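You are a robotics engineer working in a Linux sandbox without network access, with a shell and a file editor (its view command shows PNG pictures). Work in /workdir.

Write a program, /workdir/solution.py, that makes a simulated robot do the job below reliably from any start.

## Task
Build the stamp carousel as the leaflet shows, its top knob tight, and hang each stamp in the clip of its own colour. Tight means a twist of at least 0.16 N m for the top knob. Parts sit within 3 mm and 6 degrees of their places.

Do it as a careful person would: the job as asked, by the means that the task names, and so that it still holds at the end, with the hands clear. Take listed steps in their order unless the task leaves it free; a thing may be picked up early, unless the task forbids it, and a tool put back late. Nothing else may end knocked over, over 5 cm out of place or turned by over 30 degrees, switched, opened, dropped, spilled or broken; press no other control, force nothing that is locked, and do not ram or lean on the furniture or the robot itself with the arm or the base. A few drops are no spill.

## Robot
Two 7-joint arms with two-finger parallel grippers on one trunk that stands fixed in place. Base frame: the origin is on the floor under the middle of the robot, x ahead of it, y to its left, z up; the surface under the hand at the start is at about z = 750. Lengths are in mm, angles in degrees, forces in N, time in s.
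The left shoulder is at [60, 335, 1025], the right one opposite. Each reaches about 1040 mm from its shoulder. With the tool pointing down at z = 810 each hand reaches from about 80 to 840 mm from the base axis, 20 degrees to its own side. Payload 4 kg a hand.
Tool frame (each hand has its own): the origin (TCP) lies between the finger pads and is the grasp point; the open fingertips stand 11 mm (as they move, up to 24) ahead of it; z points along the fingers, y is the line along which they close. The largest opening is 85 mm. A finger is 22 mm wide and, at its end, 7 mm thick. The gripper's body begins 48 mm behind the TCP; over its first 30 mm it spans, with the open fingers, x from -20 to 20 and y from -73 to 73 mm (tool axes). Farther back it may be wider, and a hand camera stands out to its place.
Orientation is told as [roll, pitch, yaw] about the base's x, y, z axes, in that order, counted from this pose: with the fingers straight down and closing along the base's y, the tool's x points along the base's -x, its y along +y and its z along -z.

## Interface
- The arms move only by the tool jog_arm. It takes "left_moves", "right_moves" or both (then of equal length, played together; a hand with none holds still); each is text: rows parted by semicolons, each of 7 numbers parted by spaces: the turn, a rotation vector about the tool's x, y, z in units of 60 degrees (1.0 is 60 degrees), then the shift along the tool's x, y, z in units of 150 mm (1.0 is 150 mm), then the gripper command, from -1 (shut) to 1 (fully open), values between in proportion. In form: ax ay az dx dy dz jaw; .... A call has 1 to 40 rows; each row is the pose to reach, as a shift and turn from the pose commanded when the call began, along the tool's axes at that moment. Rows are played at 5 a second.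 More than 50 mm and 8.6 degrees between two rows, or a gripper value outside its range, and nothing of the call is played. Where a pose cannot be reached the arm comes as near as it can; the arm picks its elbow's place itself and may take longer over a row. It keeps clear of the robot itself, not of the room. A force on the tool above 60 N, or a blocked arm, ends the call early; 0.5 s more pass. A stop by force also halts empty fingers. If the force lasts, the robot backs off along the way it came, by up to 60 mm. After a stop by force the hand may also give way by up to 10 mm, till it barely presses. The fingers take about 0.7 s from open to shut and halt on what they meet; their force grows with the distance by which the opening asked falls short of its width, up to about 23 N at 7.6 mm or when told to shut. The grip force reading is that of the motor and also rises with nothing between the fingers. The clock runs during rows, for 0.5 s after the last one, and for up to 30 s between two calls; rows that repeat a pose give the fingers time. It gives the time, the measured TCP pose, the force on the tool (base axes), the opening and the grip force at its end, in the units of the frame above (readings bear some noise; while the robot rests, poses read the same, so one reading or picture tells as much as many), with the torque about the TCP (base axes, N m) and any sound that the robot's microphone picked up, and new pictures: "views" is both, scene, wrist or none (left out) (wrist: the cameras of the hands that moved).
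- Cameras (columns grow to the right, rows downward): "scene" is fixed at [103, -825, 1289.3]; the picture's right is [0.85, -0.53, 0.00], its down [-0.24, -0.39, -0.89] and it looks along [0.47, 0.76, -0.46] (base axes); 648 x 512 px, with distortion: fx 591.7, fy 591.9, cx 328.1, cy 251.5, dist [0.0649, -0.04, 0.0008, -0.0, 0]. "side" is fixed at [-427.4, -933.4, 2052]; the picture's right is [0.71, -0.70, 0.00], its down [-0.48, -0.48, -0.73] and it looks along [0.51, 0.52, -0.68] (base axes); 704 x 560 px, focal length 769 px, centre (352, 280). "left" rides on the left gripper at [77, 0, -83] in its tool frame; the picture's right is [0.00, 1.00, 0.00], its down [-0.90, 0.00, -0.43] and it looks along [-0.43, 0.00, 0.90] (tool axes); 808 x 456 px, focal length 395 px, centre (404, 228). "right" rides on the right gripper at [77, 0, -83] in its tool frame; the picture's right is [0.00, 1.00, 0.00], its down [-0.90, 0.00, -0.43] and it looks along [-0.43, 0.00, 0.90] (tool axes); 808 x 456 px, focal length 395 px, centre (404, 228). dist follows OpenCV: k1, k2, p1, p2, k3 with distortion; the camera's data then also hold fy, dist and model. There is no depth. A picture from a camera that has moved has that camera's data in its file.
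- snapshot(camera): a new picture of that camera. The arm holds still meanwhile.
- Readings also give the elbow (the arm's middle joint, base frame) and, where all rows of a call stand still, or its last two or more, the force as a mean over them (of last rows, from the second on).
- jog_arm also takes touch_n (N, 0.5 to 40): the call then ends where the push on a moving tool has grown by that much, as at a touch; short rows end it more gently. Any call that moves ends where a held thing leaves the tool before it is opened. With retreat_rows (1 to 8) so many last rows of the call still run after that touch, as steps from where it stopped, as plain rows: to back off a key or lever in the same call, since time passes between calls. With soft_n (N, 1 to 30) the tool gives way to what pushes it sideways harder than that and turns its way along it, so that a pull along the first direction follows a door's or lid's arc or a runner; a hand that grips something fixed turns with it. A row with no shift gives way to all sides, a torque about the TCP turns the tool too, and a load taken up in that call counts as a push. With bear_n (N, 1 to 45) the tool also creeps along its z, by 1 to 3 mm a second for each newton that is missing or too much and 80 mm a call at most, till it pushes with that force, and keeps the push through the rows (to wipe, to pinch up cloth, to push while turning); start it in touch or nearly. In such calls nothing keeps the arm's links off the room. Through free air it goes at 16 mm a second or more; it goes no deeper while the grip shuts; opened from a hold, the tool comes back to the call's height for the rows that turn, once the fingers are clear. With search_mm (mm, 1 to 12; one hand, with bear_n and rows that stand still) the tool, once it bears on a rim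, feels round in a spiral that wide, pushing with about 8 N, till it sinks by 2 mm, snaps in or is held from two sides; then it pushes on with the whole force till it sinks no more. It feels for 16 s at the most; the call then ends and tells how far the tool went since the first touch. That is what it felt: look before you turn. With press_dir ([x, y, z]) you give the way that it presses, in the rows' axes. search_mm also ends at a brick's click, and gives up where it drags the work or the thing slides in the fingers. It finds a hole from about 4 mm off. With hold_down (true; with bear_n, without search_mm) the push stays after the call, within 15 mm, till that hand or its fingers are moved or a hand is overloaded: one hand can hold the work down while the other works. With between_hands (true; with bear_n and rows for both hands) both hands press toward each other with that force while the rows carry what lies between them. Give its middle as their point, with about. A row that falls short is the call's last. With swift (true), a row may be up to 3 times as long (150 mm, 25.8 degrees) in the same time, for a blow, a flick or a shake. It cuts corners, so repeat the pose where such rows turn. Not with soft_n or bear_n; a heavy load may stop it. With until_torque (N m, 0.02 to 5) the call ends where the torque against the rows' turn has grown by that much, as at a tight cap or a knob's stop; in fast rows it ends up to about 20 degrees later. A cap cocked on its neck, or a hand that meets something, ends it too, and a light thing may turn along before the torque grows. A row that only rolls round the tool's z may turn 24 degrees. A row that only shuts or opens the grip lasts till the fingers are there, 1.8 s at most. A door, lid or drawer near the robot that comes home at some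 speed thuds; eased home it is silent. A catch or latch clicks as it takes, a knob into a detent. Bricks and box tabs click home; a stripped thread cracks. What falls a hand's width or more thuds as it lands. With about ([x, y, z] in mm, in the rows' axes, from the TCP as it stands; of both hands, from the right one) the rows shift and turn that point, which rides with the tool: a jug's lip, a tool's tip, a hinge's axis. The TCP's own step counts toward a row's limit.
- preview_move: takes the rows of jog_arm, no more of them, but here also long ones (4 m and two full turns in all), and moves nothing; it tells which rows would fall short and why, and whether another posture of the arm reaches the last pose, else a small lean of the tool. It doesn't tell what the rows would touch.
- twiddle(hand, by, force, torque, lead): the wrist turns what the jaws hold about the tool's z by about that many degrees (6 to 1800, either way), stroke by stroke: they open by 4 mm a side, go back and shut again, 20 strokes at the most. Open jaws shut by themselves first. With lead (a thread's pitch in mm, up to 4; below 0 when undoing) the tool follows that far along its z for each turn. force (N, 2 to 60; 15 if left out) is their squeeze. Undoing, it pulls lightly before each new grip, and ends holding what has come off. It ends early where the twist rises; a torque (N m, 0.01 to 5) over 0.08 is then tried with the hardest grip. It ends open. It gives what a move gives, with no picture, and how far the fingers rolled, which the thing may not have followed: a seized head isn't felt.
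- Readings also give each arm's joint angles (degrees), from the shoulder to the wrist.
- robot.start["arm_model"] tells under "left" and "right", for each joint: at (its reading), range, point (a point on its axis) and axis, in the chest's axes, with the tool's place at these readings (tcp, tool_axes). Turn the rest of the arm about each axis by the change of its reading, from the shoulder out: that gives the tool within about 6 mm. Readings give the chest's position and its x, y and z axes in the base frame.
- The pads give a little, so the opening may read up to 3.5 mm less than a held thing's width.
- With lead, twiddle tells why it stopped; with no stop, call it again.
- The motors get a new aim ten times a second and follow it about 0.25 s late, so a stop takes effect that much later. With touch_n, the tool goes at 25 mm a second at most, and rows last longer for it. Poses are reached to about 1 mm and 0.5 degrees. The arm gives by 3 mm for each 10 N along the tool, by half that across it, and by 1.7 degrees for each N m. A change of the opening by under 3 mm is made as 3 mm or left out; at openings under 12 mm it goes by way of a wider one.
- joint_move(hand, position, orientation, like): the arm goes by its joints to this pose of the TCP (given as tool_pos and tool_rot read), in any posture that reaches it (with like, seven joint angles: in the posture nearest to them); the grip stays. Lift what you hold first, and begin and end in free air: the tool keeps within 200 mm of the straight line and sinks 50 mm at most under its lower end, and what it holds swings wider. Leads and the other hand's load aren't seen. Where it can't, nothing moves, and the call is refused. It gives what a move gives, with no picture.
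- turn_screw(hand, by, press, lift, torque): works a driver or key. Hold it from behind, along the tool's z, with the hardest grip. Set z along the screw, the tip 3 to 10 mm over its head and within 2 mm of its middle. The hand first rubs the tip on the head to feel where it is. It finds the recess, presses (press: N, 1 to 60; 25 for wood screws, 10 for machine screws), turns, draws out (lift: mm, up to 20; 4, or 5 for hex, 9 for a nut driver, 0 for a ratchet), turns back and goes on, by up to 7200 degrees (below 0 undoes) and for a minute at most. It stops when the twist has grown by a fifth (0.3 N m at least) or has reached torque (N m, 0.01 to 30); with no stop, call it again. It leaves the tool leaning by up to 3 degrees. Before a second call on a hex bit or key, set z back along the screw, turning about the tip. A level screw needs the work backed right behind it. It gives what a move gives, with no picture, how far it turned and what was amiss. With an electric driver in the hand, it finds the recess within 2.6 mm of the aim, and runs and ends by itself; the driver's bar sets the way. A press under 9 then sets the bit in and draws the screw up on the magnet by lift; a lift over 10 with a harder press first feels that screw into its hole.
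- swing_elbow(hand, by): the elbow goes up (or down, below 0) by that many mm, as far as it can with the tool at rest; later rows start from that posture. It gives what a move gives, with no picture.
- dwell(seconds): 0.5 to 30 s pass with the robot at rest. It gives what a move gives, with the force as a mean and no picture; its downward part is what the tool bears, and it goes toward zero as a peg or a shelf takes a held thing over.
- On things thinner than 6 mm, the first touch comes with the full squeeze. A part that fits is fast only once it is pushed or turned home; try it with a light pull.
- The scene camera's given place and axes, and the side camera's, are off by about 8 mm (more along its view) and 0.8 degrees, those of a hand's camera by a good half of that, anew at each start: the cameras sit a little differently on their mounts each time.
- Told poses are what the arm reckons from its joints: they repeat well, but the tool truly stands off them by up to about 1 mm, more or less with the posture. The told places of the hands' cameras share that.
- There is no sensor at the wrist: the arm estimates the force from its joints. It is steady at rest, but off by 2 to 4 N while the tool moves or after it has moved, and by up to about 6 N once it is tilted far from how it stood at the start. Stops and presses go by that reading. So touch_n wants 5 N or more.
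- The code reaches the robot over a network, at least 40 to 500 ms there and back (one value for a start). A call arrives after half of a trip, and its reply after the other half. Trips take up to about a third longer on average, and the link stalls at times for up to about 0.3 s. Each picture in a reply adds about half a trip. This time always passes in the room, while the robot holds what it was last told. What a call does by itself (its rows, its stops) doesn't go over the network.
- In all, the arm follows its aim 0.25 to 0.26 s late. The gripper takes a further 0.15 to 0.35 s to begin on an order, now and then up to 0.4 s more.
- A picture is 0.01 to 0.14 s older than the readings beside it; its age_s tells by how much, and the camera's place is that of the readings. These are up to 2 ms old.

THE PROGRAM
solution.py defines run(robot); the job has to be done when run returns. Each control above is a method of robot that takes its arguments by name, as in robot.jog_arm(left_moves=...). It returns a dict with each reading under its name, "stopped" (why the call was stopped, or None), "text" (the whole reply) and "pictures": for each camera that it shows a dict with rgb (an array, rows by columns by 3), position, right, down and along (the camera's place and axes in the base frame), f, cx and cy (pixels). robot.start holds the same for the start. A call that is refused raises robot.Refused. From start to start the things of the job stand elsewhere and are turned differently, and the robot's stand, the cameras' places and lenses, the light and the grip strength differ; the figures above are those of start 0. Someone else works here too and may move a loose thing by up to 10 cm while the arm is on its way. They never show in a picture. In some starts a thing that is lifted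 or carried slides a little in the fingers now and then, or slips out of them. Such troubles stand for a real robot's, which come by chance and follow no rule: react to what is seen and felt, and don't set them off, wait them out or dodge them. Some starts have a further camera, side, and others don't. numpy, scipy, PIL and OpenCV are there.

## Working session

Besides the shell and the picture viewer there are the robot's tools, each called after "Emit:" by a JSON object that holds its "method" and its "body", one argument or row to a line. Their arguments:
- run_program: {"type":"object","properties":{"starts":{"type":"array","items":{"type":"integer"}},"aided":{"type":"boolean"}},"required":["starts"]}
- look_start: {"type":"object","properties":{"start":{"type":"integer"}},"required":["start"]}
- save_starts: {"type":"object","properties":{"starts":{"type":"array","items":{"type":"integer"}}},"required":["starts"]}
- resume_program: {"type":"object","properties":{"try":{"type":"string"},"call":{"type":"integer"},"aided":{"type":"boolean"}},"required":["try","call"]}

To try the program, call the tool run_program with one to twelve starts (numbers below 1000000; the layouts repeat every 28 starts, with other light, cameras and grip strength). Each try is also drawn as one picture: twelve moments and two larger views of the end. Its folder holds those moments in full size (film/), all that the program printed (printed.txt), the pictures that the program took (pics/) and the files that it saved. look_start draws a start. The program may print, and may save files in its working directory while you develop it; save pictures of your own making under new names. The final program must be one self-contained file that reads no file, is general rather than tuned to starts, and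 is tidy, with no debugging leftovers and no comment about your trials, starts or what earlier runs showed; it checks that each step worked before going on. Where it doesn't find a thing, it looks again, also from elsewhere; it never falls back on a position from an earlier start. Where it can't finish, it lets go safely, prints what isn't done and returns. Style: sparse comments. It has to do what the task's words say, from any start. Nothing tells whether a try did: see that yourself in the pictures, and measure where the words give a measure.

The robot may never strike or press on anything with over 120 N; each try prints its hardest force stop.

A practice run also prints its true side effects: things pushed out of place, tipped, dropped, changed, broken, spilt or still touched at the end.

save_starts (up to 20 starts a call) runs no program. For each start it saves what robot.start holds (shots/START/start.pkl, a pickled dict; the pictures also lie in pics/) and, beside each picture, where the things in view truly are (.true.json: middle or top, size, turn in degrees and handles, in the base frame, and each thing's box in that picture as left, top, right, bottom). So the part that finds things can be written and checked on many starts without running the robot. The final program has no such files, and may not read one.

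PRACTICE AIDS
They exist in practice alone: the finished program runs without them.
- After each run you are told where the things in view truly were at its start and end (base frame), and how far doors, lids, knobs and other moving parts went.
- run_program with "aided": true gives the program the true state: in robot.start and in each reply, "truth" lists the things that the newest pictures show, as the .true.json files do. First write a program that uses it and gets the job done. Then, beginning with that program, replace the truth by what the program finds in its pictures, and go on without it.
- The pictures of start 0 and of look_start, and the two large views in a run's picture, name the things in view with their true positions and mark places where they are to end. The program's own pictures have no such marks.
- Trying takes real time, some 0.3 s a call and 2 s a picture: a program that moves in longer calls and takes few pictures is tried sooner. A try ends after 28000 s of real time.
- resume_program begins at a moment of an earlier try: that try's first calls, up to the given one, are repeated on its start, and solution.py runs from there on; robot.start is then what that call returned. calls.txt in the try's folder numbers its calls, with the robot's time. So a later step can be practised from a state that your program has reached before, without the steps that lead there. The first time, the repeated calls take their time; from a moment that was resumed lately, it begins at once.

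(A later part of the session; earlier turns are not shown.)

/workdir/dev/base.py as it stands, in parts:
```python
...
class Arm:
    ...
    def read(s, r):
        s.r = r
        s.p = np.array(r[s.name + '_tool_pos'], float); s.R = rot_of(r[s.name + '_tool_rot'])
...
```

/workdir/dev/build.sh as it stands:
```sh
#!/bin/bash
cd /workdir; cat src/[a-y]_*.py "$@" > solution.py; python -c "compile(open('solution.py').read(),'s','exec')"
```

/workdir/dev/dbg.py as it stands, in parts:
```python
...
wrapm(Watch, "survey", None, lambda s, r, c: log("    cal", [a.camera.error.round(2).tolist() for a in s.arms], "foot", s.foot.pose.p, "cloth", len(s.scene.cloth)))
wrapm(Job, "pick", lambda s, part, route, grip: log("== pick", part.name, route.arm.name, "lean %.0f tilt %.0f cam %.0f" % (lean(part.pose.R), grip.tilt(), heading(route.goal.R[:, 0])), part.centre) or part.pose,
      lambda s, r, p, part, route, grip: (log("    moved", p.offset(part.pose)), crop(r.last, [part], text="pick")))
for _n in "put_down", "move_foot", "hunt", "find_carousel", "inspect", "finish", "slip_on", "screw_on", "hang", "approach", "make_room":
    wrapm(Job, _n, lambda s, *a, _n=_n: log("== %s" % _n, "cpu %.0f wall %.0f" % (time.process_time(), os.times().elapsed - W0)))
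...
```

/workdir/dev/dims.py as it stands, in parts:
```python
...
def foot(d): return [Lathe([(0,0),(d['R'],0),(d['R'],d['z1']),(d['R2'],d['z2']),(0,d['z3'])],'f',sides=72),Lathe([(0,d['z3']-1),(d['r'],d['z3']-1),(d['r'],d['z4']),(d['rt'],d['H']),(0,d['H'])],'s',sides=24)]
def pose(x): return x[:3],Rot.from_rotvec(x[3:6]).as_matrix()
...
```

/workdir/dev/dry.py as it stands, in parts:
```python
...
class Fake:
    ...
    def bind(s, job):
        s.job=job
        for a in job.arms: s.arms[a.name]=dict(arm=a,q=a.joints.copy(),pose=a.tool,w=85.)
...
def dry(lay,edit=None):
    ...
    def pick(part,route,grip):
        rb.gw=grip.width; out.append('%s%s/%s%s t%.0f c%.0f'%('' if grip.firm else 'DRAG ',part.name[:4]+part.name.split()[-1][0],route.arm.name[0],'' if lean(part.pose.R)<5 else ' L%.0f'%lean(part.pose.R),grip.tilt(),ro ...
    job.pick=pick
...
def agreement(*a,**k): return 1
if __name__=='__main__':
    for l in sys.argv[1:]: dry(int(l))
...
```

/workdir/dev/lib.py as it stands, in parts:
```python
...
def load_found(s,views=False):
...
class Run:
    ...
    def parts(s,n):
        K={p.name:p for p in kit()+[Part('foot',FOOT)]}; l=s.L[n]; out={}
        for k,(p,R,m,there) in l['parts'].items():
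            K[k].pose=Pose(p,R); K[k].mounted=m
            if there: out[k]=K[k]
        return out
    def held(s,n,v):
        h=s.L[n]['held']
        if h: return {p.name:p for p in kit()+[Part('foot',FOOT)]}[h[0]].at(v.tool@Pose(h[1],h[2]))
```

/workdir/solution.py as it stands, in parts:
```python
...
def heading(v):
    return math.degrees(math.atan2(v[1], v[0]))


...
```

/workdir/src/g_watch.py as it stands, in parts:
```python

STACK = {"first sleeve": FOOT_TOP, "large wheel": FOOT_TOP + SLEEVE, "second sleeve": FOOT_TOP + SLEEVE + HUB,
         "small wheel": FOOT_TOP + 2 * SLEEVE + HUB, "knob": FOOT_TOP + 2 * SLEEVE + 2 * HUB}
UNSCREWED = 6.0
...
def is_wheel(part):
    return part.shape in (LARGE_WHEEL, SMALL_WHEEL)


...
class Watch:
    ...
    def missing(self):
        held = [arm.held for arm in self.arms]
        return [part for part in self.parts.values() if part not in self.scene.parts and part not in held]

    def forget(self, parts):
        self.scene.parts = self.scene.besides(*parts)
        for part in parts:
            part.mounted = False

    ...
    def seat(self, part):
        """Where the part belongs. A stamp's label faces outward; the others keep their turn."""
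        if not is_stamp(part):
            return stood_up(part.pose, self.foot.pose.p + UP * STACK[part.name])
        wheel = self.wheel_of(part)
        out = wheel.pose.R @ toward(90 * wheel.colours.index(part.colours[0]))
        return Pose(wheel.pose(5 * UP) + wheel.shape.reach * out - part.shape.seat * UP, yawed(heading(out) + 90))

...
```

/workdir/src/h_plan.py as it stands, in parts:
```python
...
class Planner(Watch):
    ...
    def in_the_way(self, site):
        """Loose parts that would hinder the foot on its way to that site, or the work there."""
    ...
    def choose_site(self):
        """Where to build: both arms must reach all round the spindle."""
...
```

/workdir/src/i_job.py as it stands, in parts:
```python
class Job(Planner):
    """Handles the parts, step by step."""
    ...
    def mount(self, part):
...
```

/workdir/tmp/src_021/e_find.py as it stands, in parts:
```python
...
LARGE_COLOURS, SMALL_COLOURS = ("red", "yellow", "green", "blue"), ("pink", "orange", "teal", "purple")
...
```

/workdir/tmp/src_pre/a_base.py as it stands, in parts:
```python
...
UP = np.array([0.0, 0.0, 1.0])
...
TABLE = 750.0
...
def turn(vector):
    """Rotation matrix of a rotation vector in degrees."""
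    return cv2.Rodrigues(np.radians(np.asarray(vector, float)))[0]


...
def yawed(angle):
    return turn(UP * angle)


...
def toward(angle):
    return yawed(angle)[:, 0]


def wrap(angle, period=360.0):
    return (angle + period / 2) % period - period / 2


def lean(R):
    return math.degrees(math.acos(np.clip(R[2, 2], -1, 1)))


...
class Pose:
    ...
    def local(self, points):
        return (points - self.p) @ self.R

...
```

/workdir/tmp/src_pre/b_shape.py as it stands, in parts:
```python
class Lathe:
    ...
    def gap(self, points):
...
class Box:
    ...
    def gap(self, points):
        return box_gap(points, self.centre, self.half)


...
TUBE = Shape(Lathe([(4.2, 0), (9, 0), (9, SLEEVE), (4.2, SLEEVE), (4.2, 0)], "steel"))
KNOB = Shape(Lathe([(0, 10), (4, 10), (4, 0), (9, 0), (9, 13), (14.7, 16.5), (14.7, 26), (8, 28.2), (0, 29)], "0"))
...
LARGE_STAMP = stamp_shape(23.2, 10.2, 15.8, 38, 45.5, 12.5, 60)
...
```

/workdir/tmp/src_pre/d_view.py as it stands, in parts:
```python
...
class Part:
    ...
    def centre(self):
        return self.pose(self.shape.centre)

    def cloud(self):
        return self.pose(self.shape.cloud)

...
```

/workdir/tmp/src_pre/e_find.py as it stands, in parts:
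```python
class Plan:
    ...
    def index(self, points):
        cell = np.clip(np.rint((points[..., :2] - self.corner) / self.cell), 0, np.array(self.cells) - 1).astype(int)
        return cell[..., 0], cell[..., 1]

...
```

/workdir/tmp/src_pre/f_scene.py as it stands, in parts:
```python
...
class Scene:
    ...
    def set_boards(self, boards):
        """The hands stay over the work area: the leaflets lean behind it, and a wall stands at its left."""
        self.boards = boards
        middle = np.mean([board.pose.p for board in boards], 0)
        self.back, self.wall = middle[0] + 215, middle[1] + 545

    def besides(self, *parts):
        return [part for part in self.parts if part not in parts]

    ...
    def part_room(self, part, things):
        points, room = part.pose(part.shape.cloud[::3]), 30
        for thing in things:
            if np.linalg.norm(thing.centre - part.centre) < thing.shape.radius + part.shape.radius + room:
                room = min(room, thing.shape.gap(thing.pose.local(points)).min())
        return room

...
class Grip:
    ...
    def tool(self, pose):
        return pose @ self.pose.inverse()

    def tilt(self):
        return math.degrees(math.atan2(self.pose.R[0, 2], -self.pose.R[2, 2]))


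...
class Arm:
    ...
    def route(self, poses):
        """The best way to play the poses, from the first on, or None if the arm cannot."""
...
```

```bash
cd /workdir && cat > dev/t_drop.py <<'EOF'
import sys, copy, io, contextlib
src=open('/workdir/dev/dry.py').read().replace("if __name__=='__main__':","if 0:")
exec(src)
def rig(job,rb,out):
    _pick=job.pick
    def pick(part,route,grip):
        rb.gw=grip.width; out.append('%s%s/%s%s t%.0f'%('' if grip.firm else 'DRAG ',part.name[:4],route.arm.name[0],'' if lean(part.pose.R)<5 else ' L%.0f'%lean(part.pose.R),grip.tilt())); return _pick(part,route,grip)
    job.pick=pick
    def hold(arm,view): arm.held.pose=arm.tool@arm.grip.pose; return True
    job.check_hold=hold; job.check_carousel=lambda v:True; job.doubted=lambda v,p:[]; job.find_carousel=lambda:[]
    def seated(part,views):
        if part in job.scene.parts: part.mounted=True
        return part.mounted
    job.seen_seated=seated
    def hunt():
        for p in job.missing(): job.scene.parts.append(p)
    job.hunt=hunt
def ground(job,part):
    pts=part.cloud(); z=TABLE-pts[:,2].min()
    for dz in np.arange(0,30,.5):
        q=pts+(z+dz)*UP
        if min(o.shape.gap(o.pose.local(q)).min() for o in job.scene.boards+[job.foot])>-.3: break
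    part.pose=part.pose+(z+dz)*UP
def dropped(job,part,rng,lo,hi):
    for _ in range(200):
        r=rng.uniform(lo,hi); a=rng.uniform(0,360); h=rng.uniform(0,360)
        if part.shape is KNOB: l,s=rng.choice([0,68,68,68,180]),0
        elif part.shape is TUBE: l,s=90,0
        elif part.shape is LARGE_STAMP: l,s=93,rng.choice([90,270])
        else: l,s=89,rng.choice([0,90,180,270])
        R=yawed(h)@turn([0,l,0])@yawed(s); part.pose=Pose(job.foot.pose.p+r*toward(a)-R@part.shape.centre,R); ground(job,part)
        if job.scene.part_room(part,[o for o in job.scene.besides(part,job.foot)])>.5 and part.centre[2]<TABLE+36: return r,a,h
lay=int(sys.argv[1]); rng=np.random.default_rng(lay); N=int(sys.argv[3]); lo,hi=map(float,sys.argv[4:6])
for name in sys.argv[2].split(','):
  for k in range(N):
    rb=Fake(lay); job=Job(rb); rb.bind(job); P,B=load_found(lay)
    job.scene.set_boards(B); job.foot.pose=[p for p in P if p.name=='foot'][0].pose; job.scene.parts=[job.foot]
    for p in P:
        if p.name!='foot': job.parts[p.name].pose=p.pose; job.scene.parts.append(job.parts[p.name])
    job.choose_site(); job.foot.pose=Pose(job.site)
    order=['first sleeve','large wheel']+[c+' stamp' for c in LARGE_COLOURS]+['second sleeve','small wheel','knob']+[c+' stamp' for c in SMALL_COLOURS]
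    name=[o for o in order if o.startswith(name)][0]; part=job.parts[name]
    for o in order[:order.index(name)]:
        p=job.parts[o]; p.pose=job.seat(p); p.mounted=True
        if o=='large wheel': p.pose=Pose(p.pose.p,yawed(rng.uniform(0,360)))
        if o=='small wheel': p.pose=Pose(p.pose.p,job.parts['large wheel'].pose.R@yawed(45))
    job.forget([p for p in job.in_the_way(job.site) if p is not part]); job.given_up=job.missing()
    for p in job.missing(): job.parts.pop(p.name) if not is_wheel(p) else None
    r,a,h=dropped(job,part,rng,lo,hi); out=[]; rig(job,rb,out); t=time.time(); l=lean(part.pose.R); z=part.centre[2]-TABLE
    f=io.StringIO()
    with contextlib.redirect_stdout(f):
        try: ok=job.mount(part)
        except Trouble as e: ok=str(e)
    print(lay,name[:6],'r%.0f a%.0f axis%.0f L%.0f z%.0f'%(r,wrap(a),wrap(h-a),l,z),'OK ' if ok is True else 'FAIL %s'%ok,'%.0fs'%(time.time()-t),', '.join(out),'|',set(f.getvalue().split('\n'))-{''} or '',flush=True)
EOF
export OMP_NUM_THREADS=1 OPENBLAS_NUM_THREADS=1; (timeout 550 python dev/t_drop.py 23 blue,second,knob,purple 5 60 120 > tmp/o1.txt 2>&1 &  timeout 550 python dev/t_drop.py 0 blue,second,knob,purple 5 60 120 > tmp/o2.txt 2>&1; wait); cut -c1-200 tmp/o1.txt tmp/o2.txt
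```

```text
23 blue s r98 a46 axis-5 L93 z14 OK  8s DRAG blue/l L93 t-68, blue/l L93 t-58, blue/l t0 | 
23 blue s r72 a78 axis179 L93 z25 OK  13s DRAG blue/l L93 t-93, blue/l L93 t-90, blue/l L90 t-58, blue/l t0 | 
23 blue s r85 a126 axis-103 L93 z14 OK  14s DRAG blue/l L93 t-86, DRAG blue/l L93 t-113, DRAG blue/l L93 t-113, DRAG blue/l L93 t-113, DRAG blue/l L93 t113, blue/l L93 t90, blue/l L90 t58, blue/l t0 |
23 blue s r83 a-165 axis52 L93 z20 OK  17s DRAG blue/r L93 t-72, blue/r L93 t58, blue/r t0 | 
23 blue s r105 a7 axis-131 L93 z14 OK  9s DRAG blue/l L93 t118, blue/l L93 t-58, blue/l t0 | 
23 second r116 a5 axis-66 L90 z9 OK  1s seco/r L90 t45, seco/r t0 | 
23 second r97 a-85 axis30 L90 z9 OK  11s DRAG seco/l L90 t90, seco/r L90 t45, seco/r t0 | 
23 second r98 a-51 axis-130 L90 z9 OK  1s seco/r L90 t58, seco/r t0 | 
23 second r70 a179 axis89 L90 z9 OK  12s DRAG seco/l L90 t115, seco/r L90 t58, seco/r t0 | 
23 second r101 a45 axis-55 L90 z9 OK  1s seco/l L90 t58, seco/l t0 | 
23 knob r110 a-98 axis19 L68 z14 OK  1s knob/r L68 t-34, knob/r t0 | 
23 knob r120 a111 axis170 L68 z21 OK  3s knob/l L68 t-90, knob/l L90 t58, knob/l t0 | 
23 knob r96 a125 axis-38 L0 z14 OK  6s knob/l t25, knob/l t0 | 
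23 knob r95 a-173 axis103 L68 z14 OK  8s DRAG knob/l L68 t-22, knob/r L68 t-34, knob/r t0 | 
23 knob r67 a47 axis-149 L180 z23 OK  6s knob/l L180 t-125, knob/l L90 t45, knob/l t0 | 
23 purple r118 a97 axis-176 L89 z20 OK  3s purp/l L89 t-115, purp/l L90 t58, purp/l t0 | 
23 purple r105 a-170 axis-177 L89 z13 OK  12s DRAG purp/r L89 t-89, purp/l L89 t115, purp/r L90 t58, purp/r t0 | 
23 purple r86 a-103 axis101 L89 z13 OK  13s DRAG purp/r L89 t-42, purp/r L89 t90, purp/r L90 t58, purp/r t0 | 
23 purple r100 a175 axis65 L89 z13 OK  2s purp/l L89 t58, purp/l t0 | 
23 purple r69 a-120 axis143 L89 z22 FAIL False 106s  | {'there is no way to take the purple stamp'}
0 blue s r76 a15 axis-9 L93 z21 OK  14s DRAG blue/l L93 t93, blue/l L93 t90, blue/l L90 t58, blue/l t0 | 
0 blue s r96 a-97 axis-67 L93 z14 OK  2s blue/l L93 t45, blue/l t0 | 
0 blue s r109 a1 axis-52 L93 z14 OK  1s blue/r L93 t-58, blue/r t0 | 
0 blue s r78 a152 axis-142 L93 z24 OK  11s DRAG blue/r L93 t118, blue/l L93 t-58, blue/l t0 | 
0 blue s r99 a-138 axis-83 L93 z14 OK  10s DRAG blue/l L93 t100, blue/r L93 t58, blue/r t0 | 
0 second r119 a-113 axis-13 L90 z9 OK  3s seco/r L90 t-90, seco/r L90 t-58, seco/r t0 | 
0 second r83 a49 axis-149 L90 z17 OK  15s DRAG seco/l L90 t-65, seco/l L90 t45, seco/l t0 | 
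0 second r79 a175 axis145 L90 z19 OK  15s DRAG seco/r L90 t-65, seco/r L90 t45, seco/r t0 | 
0 second r81 a-154 axis-90 L90 z9 OK  11s DRAG seco/l L90 t-65, seco/r L90 t45, seco/r t0 | 
0 second r80 a141 axis180 L90 z20 OK  17s DRAG seco/r L90 t90, seco/r L90 t58, seco/l t0 | 
0 knob r97 a30 axis-90 L68 z14 OK  7s DRAG knob/l L68 t78, knob/l L68 t45, knob/l t0 | 
0 knob r113 a21 axis100 L68 z14 OK  7s DRAG knob/l L68 t27, knob/l L68 t34, knob/l t0 | 
0 knob r87 a-73 axis156 L68 z14 OK  4s knob/r L68 t-115, knob/r L90 t58, knob/r t0 | 
0 knob r72 a33 axis176 L0 z14 FAIL False 76s  | {'there is no way to take the knob'}
0 knob r100 a72 axis-93 L0 z14 OK  7s knob/l t-25, knob/l t0 | 
0 purple r98 a-26 axis-175 L89 z13 OK  12s DRAG purp/r L89 t-89, purp/r L89 t-90, purp/r L90 t58, purp/r t0 | 
0 purple r90 a153 axis70 L89 z13 OK  13s DRAG purp/r L89 t111, purp/l L89 t58, purp/l t0 | 
0 purple r88 a-87 axis-94 L89 z13 OK  11s DRAG purp/r L89 t88, purp/r L89 t58, purp/r t0 | 
0 purple r107 a149 axis115 L89 z13 OK  12s DRAG purp/r L89 t-55, purp/r L89 t-90, purp/r L90 t58, purp/r t0 | 
0 purple r118 a5 axis-54 L89 z13 OK  2s purp/r L89 t58, purp/r t0 | 
```

```bash
cd /workdir && python - <<'EOF'
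s=open('dev/dbg.py').read()
s=s.replace('''"lean %.0f tilt %.0f cam %.0f" % (lean(part.pose.R), grip.tilt(), heading(route.goal.R[:, 0])), part.centre)''','''"lean %.0f tilt %.0f cam %.0f %s" % (lean(part.pose.R), grip.tilt(), heading(route.goal.R[:, 0]), "" if grip.firm else "PINCH"), part.centre)''')
s=s.replace('"approach", "make_room":','"approach", "make_room", "drag", "prepare", "tighten":')
open('dev/dbg.py','w').write(s)
EOF
dev/build.sh dev/dbg.py && python -m pyflakes solution.py 2>/dev/null | head; awk 'length>130' src/*.py | wc -l
```

```text
0
```

Emit:
{"method": "run_program", "body": {
  "starts": [29,58,88,117]
}}

```text
start 29: the program ran to its end; ended at 966 s after 399 calls; force stops 0; side effects: none; picture: runs/022_start29/film.png
truly, at the start (base frame, mm): carousel foot middle [509.0, 22.0, 834.0], turned 120.0 degrees; spindle sleeve middle [453.0, 158.0, 776.0], turned 19.0 degrees; large clip wheel middle [616.0, 359.0, 766.0], turned 162.0 degrees; red handled stamp middle [374.0, 341.0, 788.0], turned 144.0 degrees; yellow handled stamp middle [462.0, 343.0, 788.0], turned -94.0 degrees; green handled stamp middle [392.0, 215.0, 788.0], turned -68.0 degrees; blue handled stamp middle [466.0, 253.0, 788.0], turned -90.0 degrees; spindle sleeve middle [455.0, -178.0, 784.0], turned -83.0 degrees; small clip wheel middle [632.0, -266.0, 766.0], turned -7.0 degrees; pink handled stamp middle [496.0, -140.0, 775.0], turned 92.0 degrees; orange handled stamp middle [379.0, -356.0, 783.0], turned -78.0 degrees; teal handled stamp middle [388.0, -277.0, 783.0], turned 112.0 degrees; purple handled stamp middle [397.0, -106.0, 762.0], turned 97.0 degrees; top knob middle [518.0, -325.0, 772.0], turned 127.0 degrees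; large stamp board middle [504.0, 300.0, 754.0], turned -88.0 degrees; small stamp board middle [503.0, -258.0, 754.0], turned -90.0 degrees
truly, at the end (base frame, mm): carousel foot middle [509.0, 22.0, 834.0], turned 120.0 degrees; spindle sleeve middle [509.0, 22.0, 863.0], turned 136.0 degrees; large clip wheel middle [509.0, 22.0, 828.0], turned 153.0 degrees; red handled stamp middle [452.0, 51.0, 814.0], turned -116.0 degrees; yellow handled stamp middle [480.0, -35.0, 814.0], turned -29.0 degrees; green handled stamp middle [566.0, -8.0, 814.0], turned 63.0 degrees; blue handled stamp middle [538.0, 79.0, 814.0], turned 153.0 degrees; spindle sleeve middle [509.0, 21.0, 794.0], turned 27.0 degrees; small clip wheel middle [509.0, 22.0, 897.0], turned -163.0 degrees; pink handled stamp middle [470.0, 10.0, 887.0], turned -163.0 degrees; orange handled stamp middle [521.0, -17.0, 887.0], turned 109.0 degrees; teal handled stamp middle [547.0, 34.0, 887.0], turned 18.0 degrees; purple handled stamp middle [497.0, 59.0, 887.0], turned -163.0 degrees; top knob middle [509.0, 22.0, 921.0], turned 137.0 degrees; large stamp board middle [504.0, 300.0, 754.0], turned -88.0 degrees; small stamp board middle [503.0, -258.0, 754.0], turned -90.0 degrees
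the second sleeve slipped out of the fingers
The carousel is built and all stamps hang.

start 58: the program ran to its end; ended at 877 s after 413 calls; force stops 0; side effects: none; picture: runs/022_start58/film.png
truly, at the start (base frame, mm): carousel foot middle [418.0, -6.0, 834.0], turned -81.0 degrees; spindle sleeve middle [349.0, 320.0, 784.0], turned -3.0 degrees; large clip wheel middle [549.0, 360.0, 765.0], turned -165.0 degrees; red handled stamp middle [327.0, 248.0, 788.0], turned 28.0 degrees; yellow handled stamp middle [406.0, 295.0, 788.0], turned -145.0 degrees; green handled stamp middle [317.0, 140.0, 784.0], turned -100.0 degrees; blue handled stamp middle [441.0, 230.0, 788.0], turned 83.0 degrees; spindle sleeve middle [433.0, -144.0, 776.0], turned -137.0 degrees; small clip wheel middle [506.0, -328.0, 766.0], turned -73.0 degrees; pink handled stamp middle [293.0, -369.0, 783.0], turned -123.0 degrees; orange handled stamp middle [475.0, -120.0, 762.0], turned 89.0 degrees; teal handled stamp middle [300.0, -289.0, 783.0], turned -32.0 degrees; purple handled stamp middle [389.0, -268.0, 783.0], turned -36.0 degrees; top knob middle [267.0, -148.0, 764.0], turned 142.0 degrees; small stamp board middle [405.0, -265.0, 754.0], turned -90.0 degrees; large stamp board middle [409.0, 276.0, 754.0], turned -83.0 degrees
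truly, at the end (base frame, mm): carousel foot middle [418.0, -6.0, 834.0], turned -81.0 degrees; spindle sleeve middle [418.0, -6.0, 863.0], turned 110.0 degrees; large clip wheel middle [417.0, -6.0, 828.0], turned 140.0 degrees; red handled stamp middle [368.0, 35.0, 814.0], turned -129.0 degrees; yellow handled stamp middle [377.0, -55.0, 814.0], turned -41.0 degrees; green handled stamp middle [467.0, -47.0, 814.0], turned 50.0 degrees; blue handled stamp middle [459.0, 44.0, 814.0], turned 141.0 degrees; spindle sleeve middle [418.0, -6.0, 794.0], turned -3.0 degrees; small clip wheel middle [418.0, -6.0, 897.0], turned -177.0 degrees; pink handled stamp middle [377.0, -9.0, 887.0], turned 3.0 degrees; orange handled stamp middle [420.0, -45.0, 887.0], turned -88.0 degrees; teal handled stamp middle [458.0, -4.0, 887.0], turned -87.0 degrees; purple handled stamp middle [416.0, 34.0, 887.0], turned 5.0 degrees; top knob middle [418.0, -6.0, 921.0], turned 61.0 degrees; large stamp board middle [409.0, 276.0, 754.0], turned -83.0 degrees; small stamp board middle [405.0, -265.0, 754.0], turned -90.0 degrees
the way for the teal stamp has changed
The carousel is built and all stamps hang.

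start 88: the program ran to its end; ended at 1104 s after 440 calls; force stops 0; side effects: none; picture: runs/022_start88/film.png
truly, at the start (base frame, mm): carousel foot middle [518.0, -79.0, 834.0], turned 110.0 degrees; spindle sleeve middle [577.0, 165.0, 784.0], turned 95.0 degrees; large clip wheel middle [593.0, 319.0, 766.0], turned 66.0 degrees; red handled stamp middle [294.0, 305.0, 762.0], turned -105.0 degrees; yellow handled stamp middle [464.0, 193.0, 788.0], turned -157.0 degrees; green handled stamp middle [450.0, 296.0, 788.0], turned -42.0 degrees; blue handled stamp middle [537.0, 114.0, 785.0], turned -58.0 degrees; spindle sleeve middle [313.0, -191.0, 776.0], turned -135.0 degrees; small clip wheel middle [461.0, -374.0, 766.0], turned 87.0 degrees; pink handled stamp middle [628.0, -221.0, 762.0], turned 8.0 degrees; orange handled stamp middle [357.0, -409.0, 783.0], turned -86.0 degrees; teal handled stamp middle [326.0, -356.0, 783.0], turned -74.0 degrees; purple handled stamp middle [335.0, -286.0, 783.0], turned 151.0 degrees; top knob middle [571.0, -319.0, 772.0], turned 151.0 degrees; small stamp board middle [458.0, -331.0, 754.0], turned -88.0 degrees; large stamp board middle [477.0, 232.0, 754.0], turned -85.0 degrees
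truly, at the end (base frame, mm): carousel foot middle [444.0, -30.0, 834.0], turned 110.0 degrees; spindle sleeve middle [444.0, -30.0, 794.0], turned -88.0 degrees; large clip wheel middle [444.0, -30.0, 828.0], turned -152.0 degrees; red handled stamp middle [387.0, -60.0, 815.0], turned -63.0 degrees; yellow handled stamp middle [473.0, -87.0, 814.0], turned 26.0 degrees; green handled stamp middle [500.0, 0.0, 814.0], turned 116.0 degrees; blue handled stamp middle [414.0, 27.0, 814.0], turned -154.0 degrees; spindle sleeve middle [444.0, -30.0, 863.0], turned 73.0 degrees; small clip wheel middle [443.0, -30.0, 897.0], turned -115.0 degrees; pink handled stamp middle [427.0, -67.0, 887.0], turned 155.0 degrees; orange handled stamp middle [479.0, -47.0, 887.0], turned -114.0 degrees; teal handled stamp middle [460.0, 7.0, 887.0], turned -115.0 degrees; purple handled stamp middle [406.0, -13.0, 887.0], turned -117.0 degrees; top knob middle [444.0, -30.0, 921.0], turned 169.0 degrees; small stamp board middle [458.0, -331.0, 754.0], turned -88.0 degrees; large stamp board middle [477.0, 232.0, 754.0], turned -85.0 degrees
The carousel is built and all stamps hang.

start 117: the program ran to its end; ended at 933 s after 443 calls; force stops 0; side effects: none; picture: runs/022_start117/film.png
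truly, at the start (base frame, mm): carousel foot middle [503.0, -77.0, 834.0], turned -133.0 degrees; spindle sleeve middle [468.0, 47.0, 776.0], turned -2.0 degrees; large clip wheel middle [510.0, 264.0, 766.0], turned 174.0 degrees; red handled stamp middle [235.0, 36.0, 762.0], turned 157.0 degrees; yellow handled stamp middle [245.0, 241.0, 784.0], turned -150.0 degrees; green handled stamp middle [291.0, 174.0, 788.0], turned -105.0 degrees; blue handled stamp middle [528.0, 122.0, 788.0], turned 147.0 degrees; spindle sleeve middle [537.0, -243.0, 776.0], turned -129.0 degrees; small clip wheel middle [493.0, -381.0, 766.0], turned 157.0 degrees; pink handled stamp middle [389.0, -417.0, 783.0], turned -81.0 degrees; orange handled stamp middle [263.0, -330.0, 783.0], turned -160.0 degrees; teal handled stamp middle [365.0, -356.0, 783.0], turned 82.0 degrees; purple handled stamp middle [263.0, -504.0, 762.0], turned 178.0 degrees; top knob middle [486.0, -255.0, 772.0], turned -89.0 degrees; large stamp board middle [401.0, 183.0, 754.0], turned -88.0 degrees; small stamp board middle [373.0, -352.0, 754.0], turned -89.0 degrees
truly, at the end (base frame, mm): carousel foot middle [446.0, -31.0, 834.0], turned -134.0 degrees; spindle sleeve middle [446.0, -31.0, 794.0], turned 12.0 degrees; large clip wheel middle [446.0, -30.0, 828.0], turned 72.0 degrees; red handled stamp middle [466.0, 30.0, 814.0], turned 162.0 degrees; yellow handled stamp middle [385.0, -10.0, 814.0], turned -110.0 degrees; green handled stamp middle [425.0, -91.0, 814.0], turned -18.0 degrees; blue handled stamp middle [506.0, -51.0, 814.0], turned 71.0 degrees; spindle sleeve middle [445.0, -31.0, 863.0], turned -7.0 degrees; small clip wheel middle [445.0, -31.0, 897.0], turned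 114.0 degrees; pink handled stamp middle [429.0, 4.0, 887.0], turned 25.0 degrees; orange handled stamp middle [409.0, -48.0, 887.0], turned -155.0 degrees; teal handled stamp middle [462.0, -68.0, 887.0], turned -66.0 degrees; purple handled stamp middle [482.0, -15.0, 887.0], turned 114.0 degrees; top knob middle [446.0, -31.0, 921.0], turned -21.0 degrees; small stamp board middle [373.0, -352.0, 754.0], turned -89.0 degrees; large stamp board middle [401.0, 183.0, 754.0], turned -88.0 degrees
The carousel is built and all stamps hang.
```

```bash
cd /workdir && ls runs/022_start29 && cat runs/022_start29/printed.txt | head && grep -h "^==\|^!!\|REFUSED\|END" runs/022_start29/log.txt | cut -c1-110 | tr '\n' ';' | sed 's/cpu [0-9]* wall [0-9]*//g'; echo; for s in 29 58 88 117; do grep -h "END\|REFUSED" runs/022_start$s/log.txt; done
```

```text
calls.txt
film
film.png
fits0.png
fits1.png
fits2.png
log.txt
looks.pkl
pics
printed.txt
solution.py
the second sleeve slipped out of the fingers
The carousel is built and all stamps hang.
== prepare ;== pick first sleeve right lean 0 tilt 0 cam 36  [ 454.6 -178.2  784.4];== approach ;== slip_on ;== pick large wheel left lean 0 tilt 0 cam -123  [615.3 358.9 765.7];== approach ;== slip_on ;== pick green stamp left lean 0 tilt 0 cam -158  [392.1 214.6 787.6];== approach ;== hang ;== pick red stamp left lean 0 tilt 0 cam -127  [373.9 340.  787.4];== approach ;== hang ;== pick blue stamp left lean 0 tilt 0 cam 1  [465.6 252.6 787.3];== approach ;== hang ;== pick yellow stamp left lean 0 tilt 0 cam -3  [461.8 342.6 787.1];== approach ;== hang ;== inspect ;== find_carousel ;== pick second sleeve left lean 0 tilt 0 cam 37  [452.6 157.4 775.7];== approach ;!! approach: the second sleeve slipped out of the fingers;== hunt ;== pick second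 sleeve left lean 0 tilt 0 cam 91  [461.1 149.2 775.2];== approach ;== slip_on ;== pick small wheel right lean 0 tilt 0 cam -7  [ 631.1 -265.9  766.5];== approach ;== slip_on ;== pick knob right lean 0 tilt 0 cam 130  [ 517.6 -325.7  772.2];== approach ;== screw_on ;== tighten ;== pick teal stamp right lean 0 tilt 0 cam 113  [ 387.2 -277.7  784.2];== approach ;== hang ;== pick pink stamp right lean 0 tilt 0 cam -88  [ 495.2 -140.9  775.9];== approach ;== hang ;== pick orange stamp right lean 0 tilt 0 cam 102  [ 378.8 -356.6  784.1];== approach ;== hang ;== make_room ;== pick purple stamp right lean 92 tilt -90 cam -83  [ 396.1 -107.   762.6];== put_down ;== make_room ;== pick purple stamp left lean 91 tilt -45 cam -5  [ 399.8 -105.   761.9];== put_down ;REFUSED joint_move it found no way there; nothing moved;REFUSED joint_move it found no way there; nothing moved;REFUSED joint_move it found no way there; nothing moved;== pick purple stamp left lean 0 tilt 0 cam 77  [386.6 -90.6 774.5];== approach ;== hang ;== inspect ;== find_carousel ;== finish ;END t 966 calls 396 ;
REFUSED joint_move it found no way there; nothing moved
REFUSED joint_move it found no way there; nothing moved
REFUSED joint_move it found no way there; nothing moved
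END t 966 calls 396 cpu 67 wall 1254
REFUSED joint_move it found no way there; nothing moved
REFUSED joint_move it found no way there; nothing moved
REFUSED joint_move it found no way there; nothing moved
REFUSED joint_move it found no way there; nothing moved
END t 877 calls 409 cpu 67 wall 1201
REFUSED joint_move it found no way there; nothing moved
REFUSED joint_move it found no way there; nothing moved
REFUSED joint_move it found no way there; nothing moved
REFUSED joint_move it found no way there; nothing moved
END t 1104 calls 436 cpu 64 wall 1446
REFUSED joint_move it found no way there; nothing moved
REFUSED joint_move it found no way there; nothing moved
REFUSED joint_move it found no way there; nothing moved
REFUSED joint_move it found no way there; nothing moved
REFUSED joint_move it found no way there; nothing moved
REFUSED joint_move it found no way there; nothing moved
REFUSED joint_move it found no way there; nothing moved
REFUSED joint_move it found no way there; nothing moved
END t 932 calls 435 cpu 74 wall 1257
```

View /workdir/runs/022_start88/film.png

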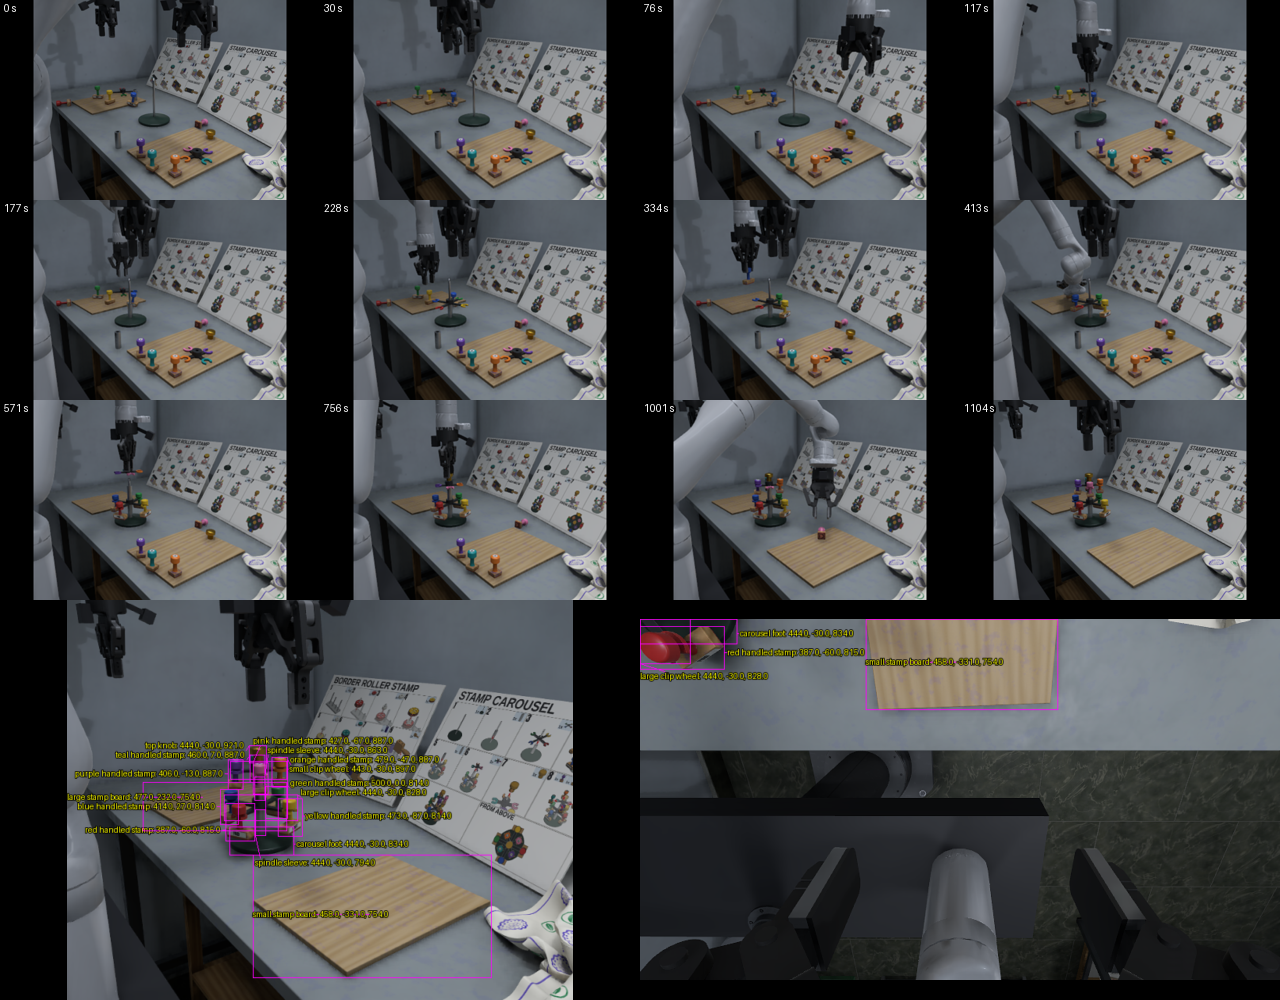

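```bash
cd /workdir && for s in 29 58 88 117; do echo "-- $s"; grep "twiddle\|| s \|seated small\|== screw\|== hang" runs/022_start$s/log.txt | awk '/seated small/{f=1} f' | sed 's/.*| l/l/' | cut -c1-100 | head -16; done; grep -B3 -A2 REFUSED runs/022_start117/log.txt | cut -c1-150; grep -n -i "refus\|joint_move" runs/022_start117/calls.txt | head -5
```

```text
-- 29
    seated small wheel True 0.82 [508.1  21.3 889.3] lean 0.1 yaw -161.9
l 0.55 yaw 153.0 lean 2.2 | s 0.79 yaw -162.0 lean 0.1
== screw_on cpu 38 wall 623
#243 520 twiddle 540.0 None [508.5, 21.5, 952.0] 44.3
#245 568 twiddle 540.0 None [508.8, 21.8, 946.6] 44.3
#247 615 twiddle 540.0 None [508.9, 21.7, 944.4] 44.3
#249 672 twiddle 507.0 the twist at the wrist rose to the torque asked for [509.6, 22.2, 947.1] 44.3
#251 685 twiddle 2.0 the twist at the wrist rose to the torque asked for [508.1, 22.1, 947.8] 44.3
l 0.59 yaw 152.3 lean 0.7 | s 0.79 yaw -162.0 lean 0.2
l 0.50 yaw 152.6 lean 0.3 | s 0.00 yaw -162.0 lean 0.2
l 0.51 yaw 152.7 lean 0.4 | s 0.00 yaw -162.0 lean 0.2
== hang cpu 42 wall 919
l 0.52 yaw 152.7 lean 0.6 | s 0.00 yaw -162.0 lean 0.2
l 0.65 yaw 152.7 lean 0.6 | s 0.64 yaw -162.1 lean 2.5
l 0.61 yaw 152.7 lean 0.2 | s 0.74 yaw -162.1 lean 1.9
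l 0.56 yaw 152.7 lean 0.5 | s 0.74 yaw -162.1 lean 2.4
-- 58
    seated small wheel True 0.80 [418.1  -6.1 888.6] lean 0.2 yaw -176.1
l 0.59 yaw 140.5 lean 2.4 | s 0.78 yaw -176.1 lean 0.1
l 0.57 yaw 140.6 lean 2.0 | s 0.75 yaw -176.2 lean 0.1
== screw_on cpu 41 wall 576
#251 468 twiddle 540.0 None [417.9, -6.0, 951.5] 44.5
#253 515 twiddle 540.0 None [417.8, -5.4, 946.2] 44.5
#255 562 twiddle 540.0 None [417.4, -5.7, 945.1] 44.5
#257 616 twiddle 504.0 the twist at the wrist rose to the torque asked for [417.6, -5.8, 945.3] 44.5
#259 629 twiddle 1.0 the twist at the wrist rose to the torque asked for [417.5, -5.8, 946.9] 44.5
l 0.56 yaw 140.3 lean 0.7 | s 0.78 yaw -176.3 lean 0.2
l 0.64 yaw 140.3 lean 0.4 | s 0.72 yaw -176.3 lean 0.5
l 0.60 yaw 140.3 lean 0.3 | s 0.73 yaw -176.4 lean 0.2
== hang cpu 44 wall 888
l 0.57 yaw 140.3 lean 0.6 | s 0.75 yaw -176.3 lean 0.4
l 0.60 yaw 140.2 lean 1.4 | s 0.78 yaw -176.2 lean 2.4
l 0.49 yaw 140.0 lean 0.3 | s 0.00 yaw -176.2 lean 2.4
-- 88
    seated small wheel True 0.79 [443.4 -30.2 889.5] lean 0.2 yaw -114.2
l 0.61 yaw -152.3 lean 1.8 | s 0.75 yaw -114.1 lean 0.2
== screw_on cpu 41 wall 765
#283 657 twiddle 540.0 None [444.5, -30.6, 952.3] 43.9
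#285 706 twiddle 540.0 None [443.9, -29.9, 947.0] 44.4
#287 756 twiddle 540.0 None [444.3, -30.3, 944.8] 44.4
#289 812 twiddle 508.0 the twist at the wrist rose to the torque asked for [444.2, -29.8, 946.7] 43.
#291 825 twiddle 2.0 the twist at the wrist rose to the torque asked for [443.9, -30.0, 947.8] 43.9
l 0.57 yaw -152.2 lean 0.7 | s 0.76 yaw -114.3 lean 0.3
l 0.64 yaw -152.3 lean 0.1 | s 0.75 yaw -114.3 lean 0.1
l 0.66 yaw -152.3 lean 0.5 | s 0.77 yaw -114.3 lean 0.3
== hang cpu 44 wall 1082
l 0.57 yaw -152.4 lean 0.2 | s 0.75 yaw -114.3 lean 0.4
l 0.60 yaw -152.4 lean 0.6 | s 0.78 yaw -114.2 lean 0.9
l 0.54 yaw -152.3 lean 0.8 | s 0.73 yaw -114.1 lean 0.7
l 0.63 yaw -152.3 lean 1.3 | s 0.75 yaw -114.2 lean 0.8
-- 117
    seated small wheel True 0.77 [445.6 -31.4 888.6] lean 0.2 yaw 115.7
l 0.50 yaw 71.8 lean 1.0 | s 0.71 yaw 115.7 lean 0.1
== screw_on cpu 43 wall 645
#282 520 twiddle 540.0 None [445.7, -31.2, 951.9] 44.4
#284 568 twiddle 540.0 None [445.8, -30.8, 946.0] 43.9
#286 616 twiddle 540.0 None [445.7, -30.6, 945.1] 44.4
#288 672 twiddle 508.0 the twist at the wrist rose to the torque asked for [445.4, -30.4, 945.3] 44.
#290 684 twiddle 2.0 the twist at the wrist rose to the torque asked for [445.9, -30.9, 946.6] 43.9
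l 0.59 yaw 71.4 lean 1.0 | s 0.76 yaw 115.7 lean 0.3
l 0.46 yaw 71.6 lean 0.3 | s 0.00 yaw 115.7 lean 0.3
l 0.48 yaw 71.8 lean 0.4 | s 0.44 yaw 115.9 lean 0.2
== hang cpu 49 wall 948
l 0.50 yaw 71.7 lean 0.8 | s 0.00 yaw 115.9 lean 0.2
l 0.59 yaw 71.7 lean 0.8 | s 0.59 yaw 115.9 lean 2.6
l 0.52 yaw 71.6 lean 0.1 | s 0.69 yaw 116.1 lean 1.3
l 0.53 yaw 71.6 lean 0.1 | s 0.72 yaw 116.1 lean 1.6
    hold red stamp True 0.74 [ 0.1 -0.1  0. ] [ 0.1 -0.5 -0.3] label 20.00
== put_down cpu 35 wall 435
#179 327 l jog_ [225.3  13.3 872.9] miss [0.5 0.1 0.4] 0.1 F[-2 -2 -2] w24.7 
REFUSED joint_move it found no way there; nothing moved
#180 328 l jog_ [225.3  13.3 915.9] miss [-0.  -0.2  0.4] 0.2 F[ 1 -2  0] w24.7 
REFUSED joint_move it found no way there; nothing moved
#181 330 l jog_ [225.3  13.3 872.9] miss [-0.3 -0.1  0.1] 0.3 F[-2  0 -1] w24.7 
REFUSED joint_move it found no way there; nothing moved
#182 331 l jog_ [225.3  13.3 915.9] miss [-0.3  0.1  0.4] 0.2 F[ 0 -2  0] w24.7 
REFUSED joint_move it found no way there; nothing moved
#183 341 l join [ 434.   250.2 1050. ] miss [-0.2  0.3 -0. ] 0.1 F[ 0 -1 -2] w24.7 
#184 347 l join [269.8 -87.7 898.4] miss [-0.2  0.2 -0.4] 0.3 F[-1 -1  2] w24.7 
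--
    hold purple stamp True 0.72 [-1.1  0.   0.8] [-1.2 -4.8  1.1] label 0.00
== put_down cpu 66 wall 1128
#392 841 r jog_ [ 261.7 -526.5  872.1] miss [0.  0.3 0.4] 0.2 F[0 1 0] w22.8 
REFUSED joint_move it found no way there; nothing moved
REFUSED joint_move it found no way there; nothing moved
#393 842 r jog_ [ 261.7 -526.5  915.1] miss [-0.1 -0.6  0.6] 0.2 F[-1  0  0] w22.8 
REFUSED joint_move it found no way there; nothing moved
REFUSED joint_move it found no way there; nothing moved
#394 847 r join [ 432.4 -251.1 1050. ] miss [0.3 0.6 0.5] 0.1 F[-1  0  0] w22.8 
#395 856 r join [ 468.1 -437.3  888.6] miss [-0.1 -0.1  0.2] 0.1 F[-1  2  0] w22.8 
1:1 8.5 s joint_move
2:2 10.8 s joint_move
4:4 12.6 s joint_move
6:6 18.8 s joint_move
8:8 20.8 s joint_move
```

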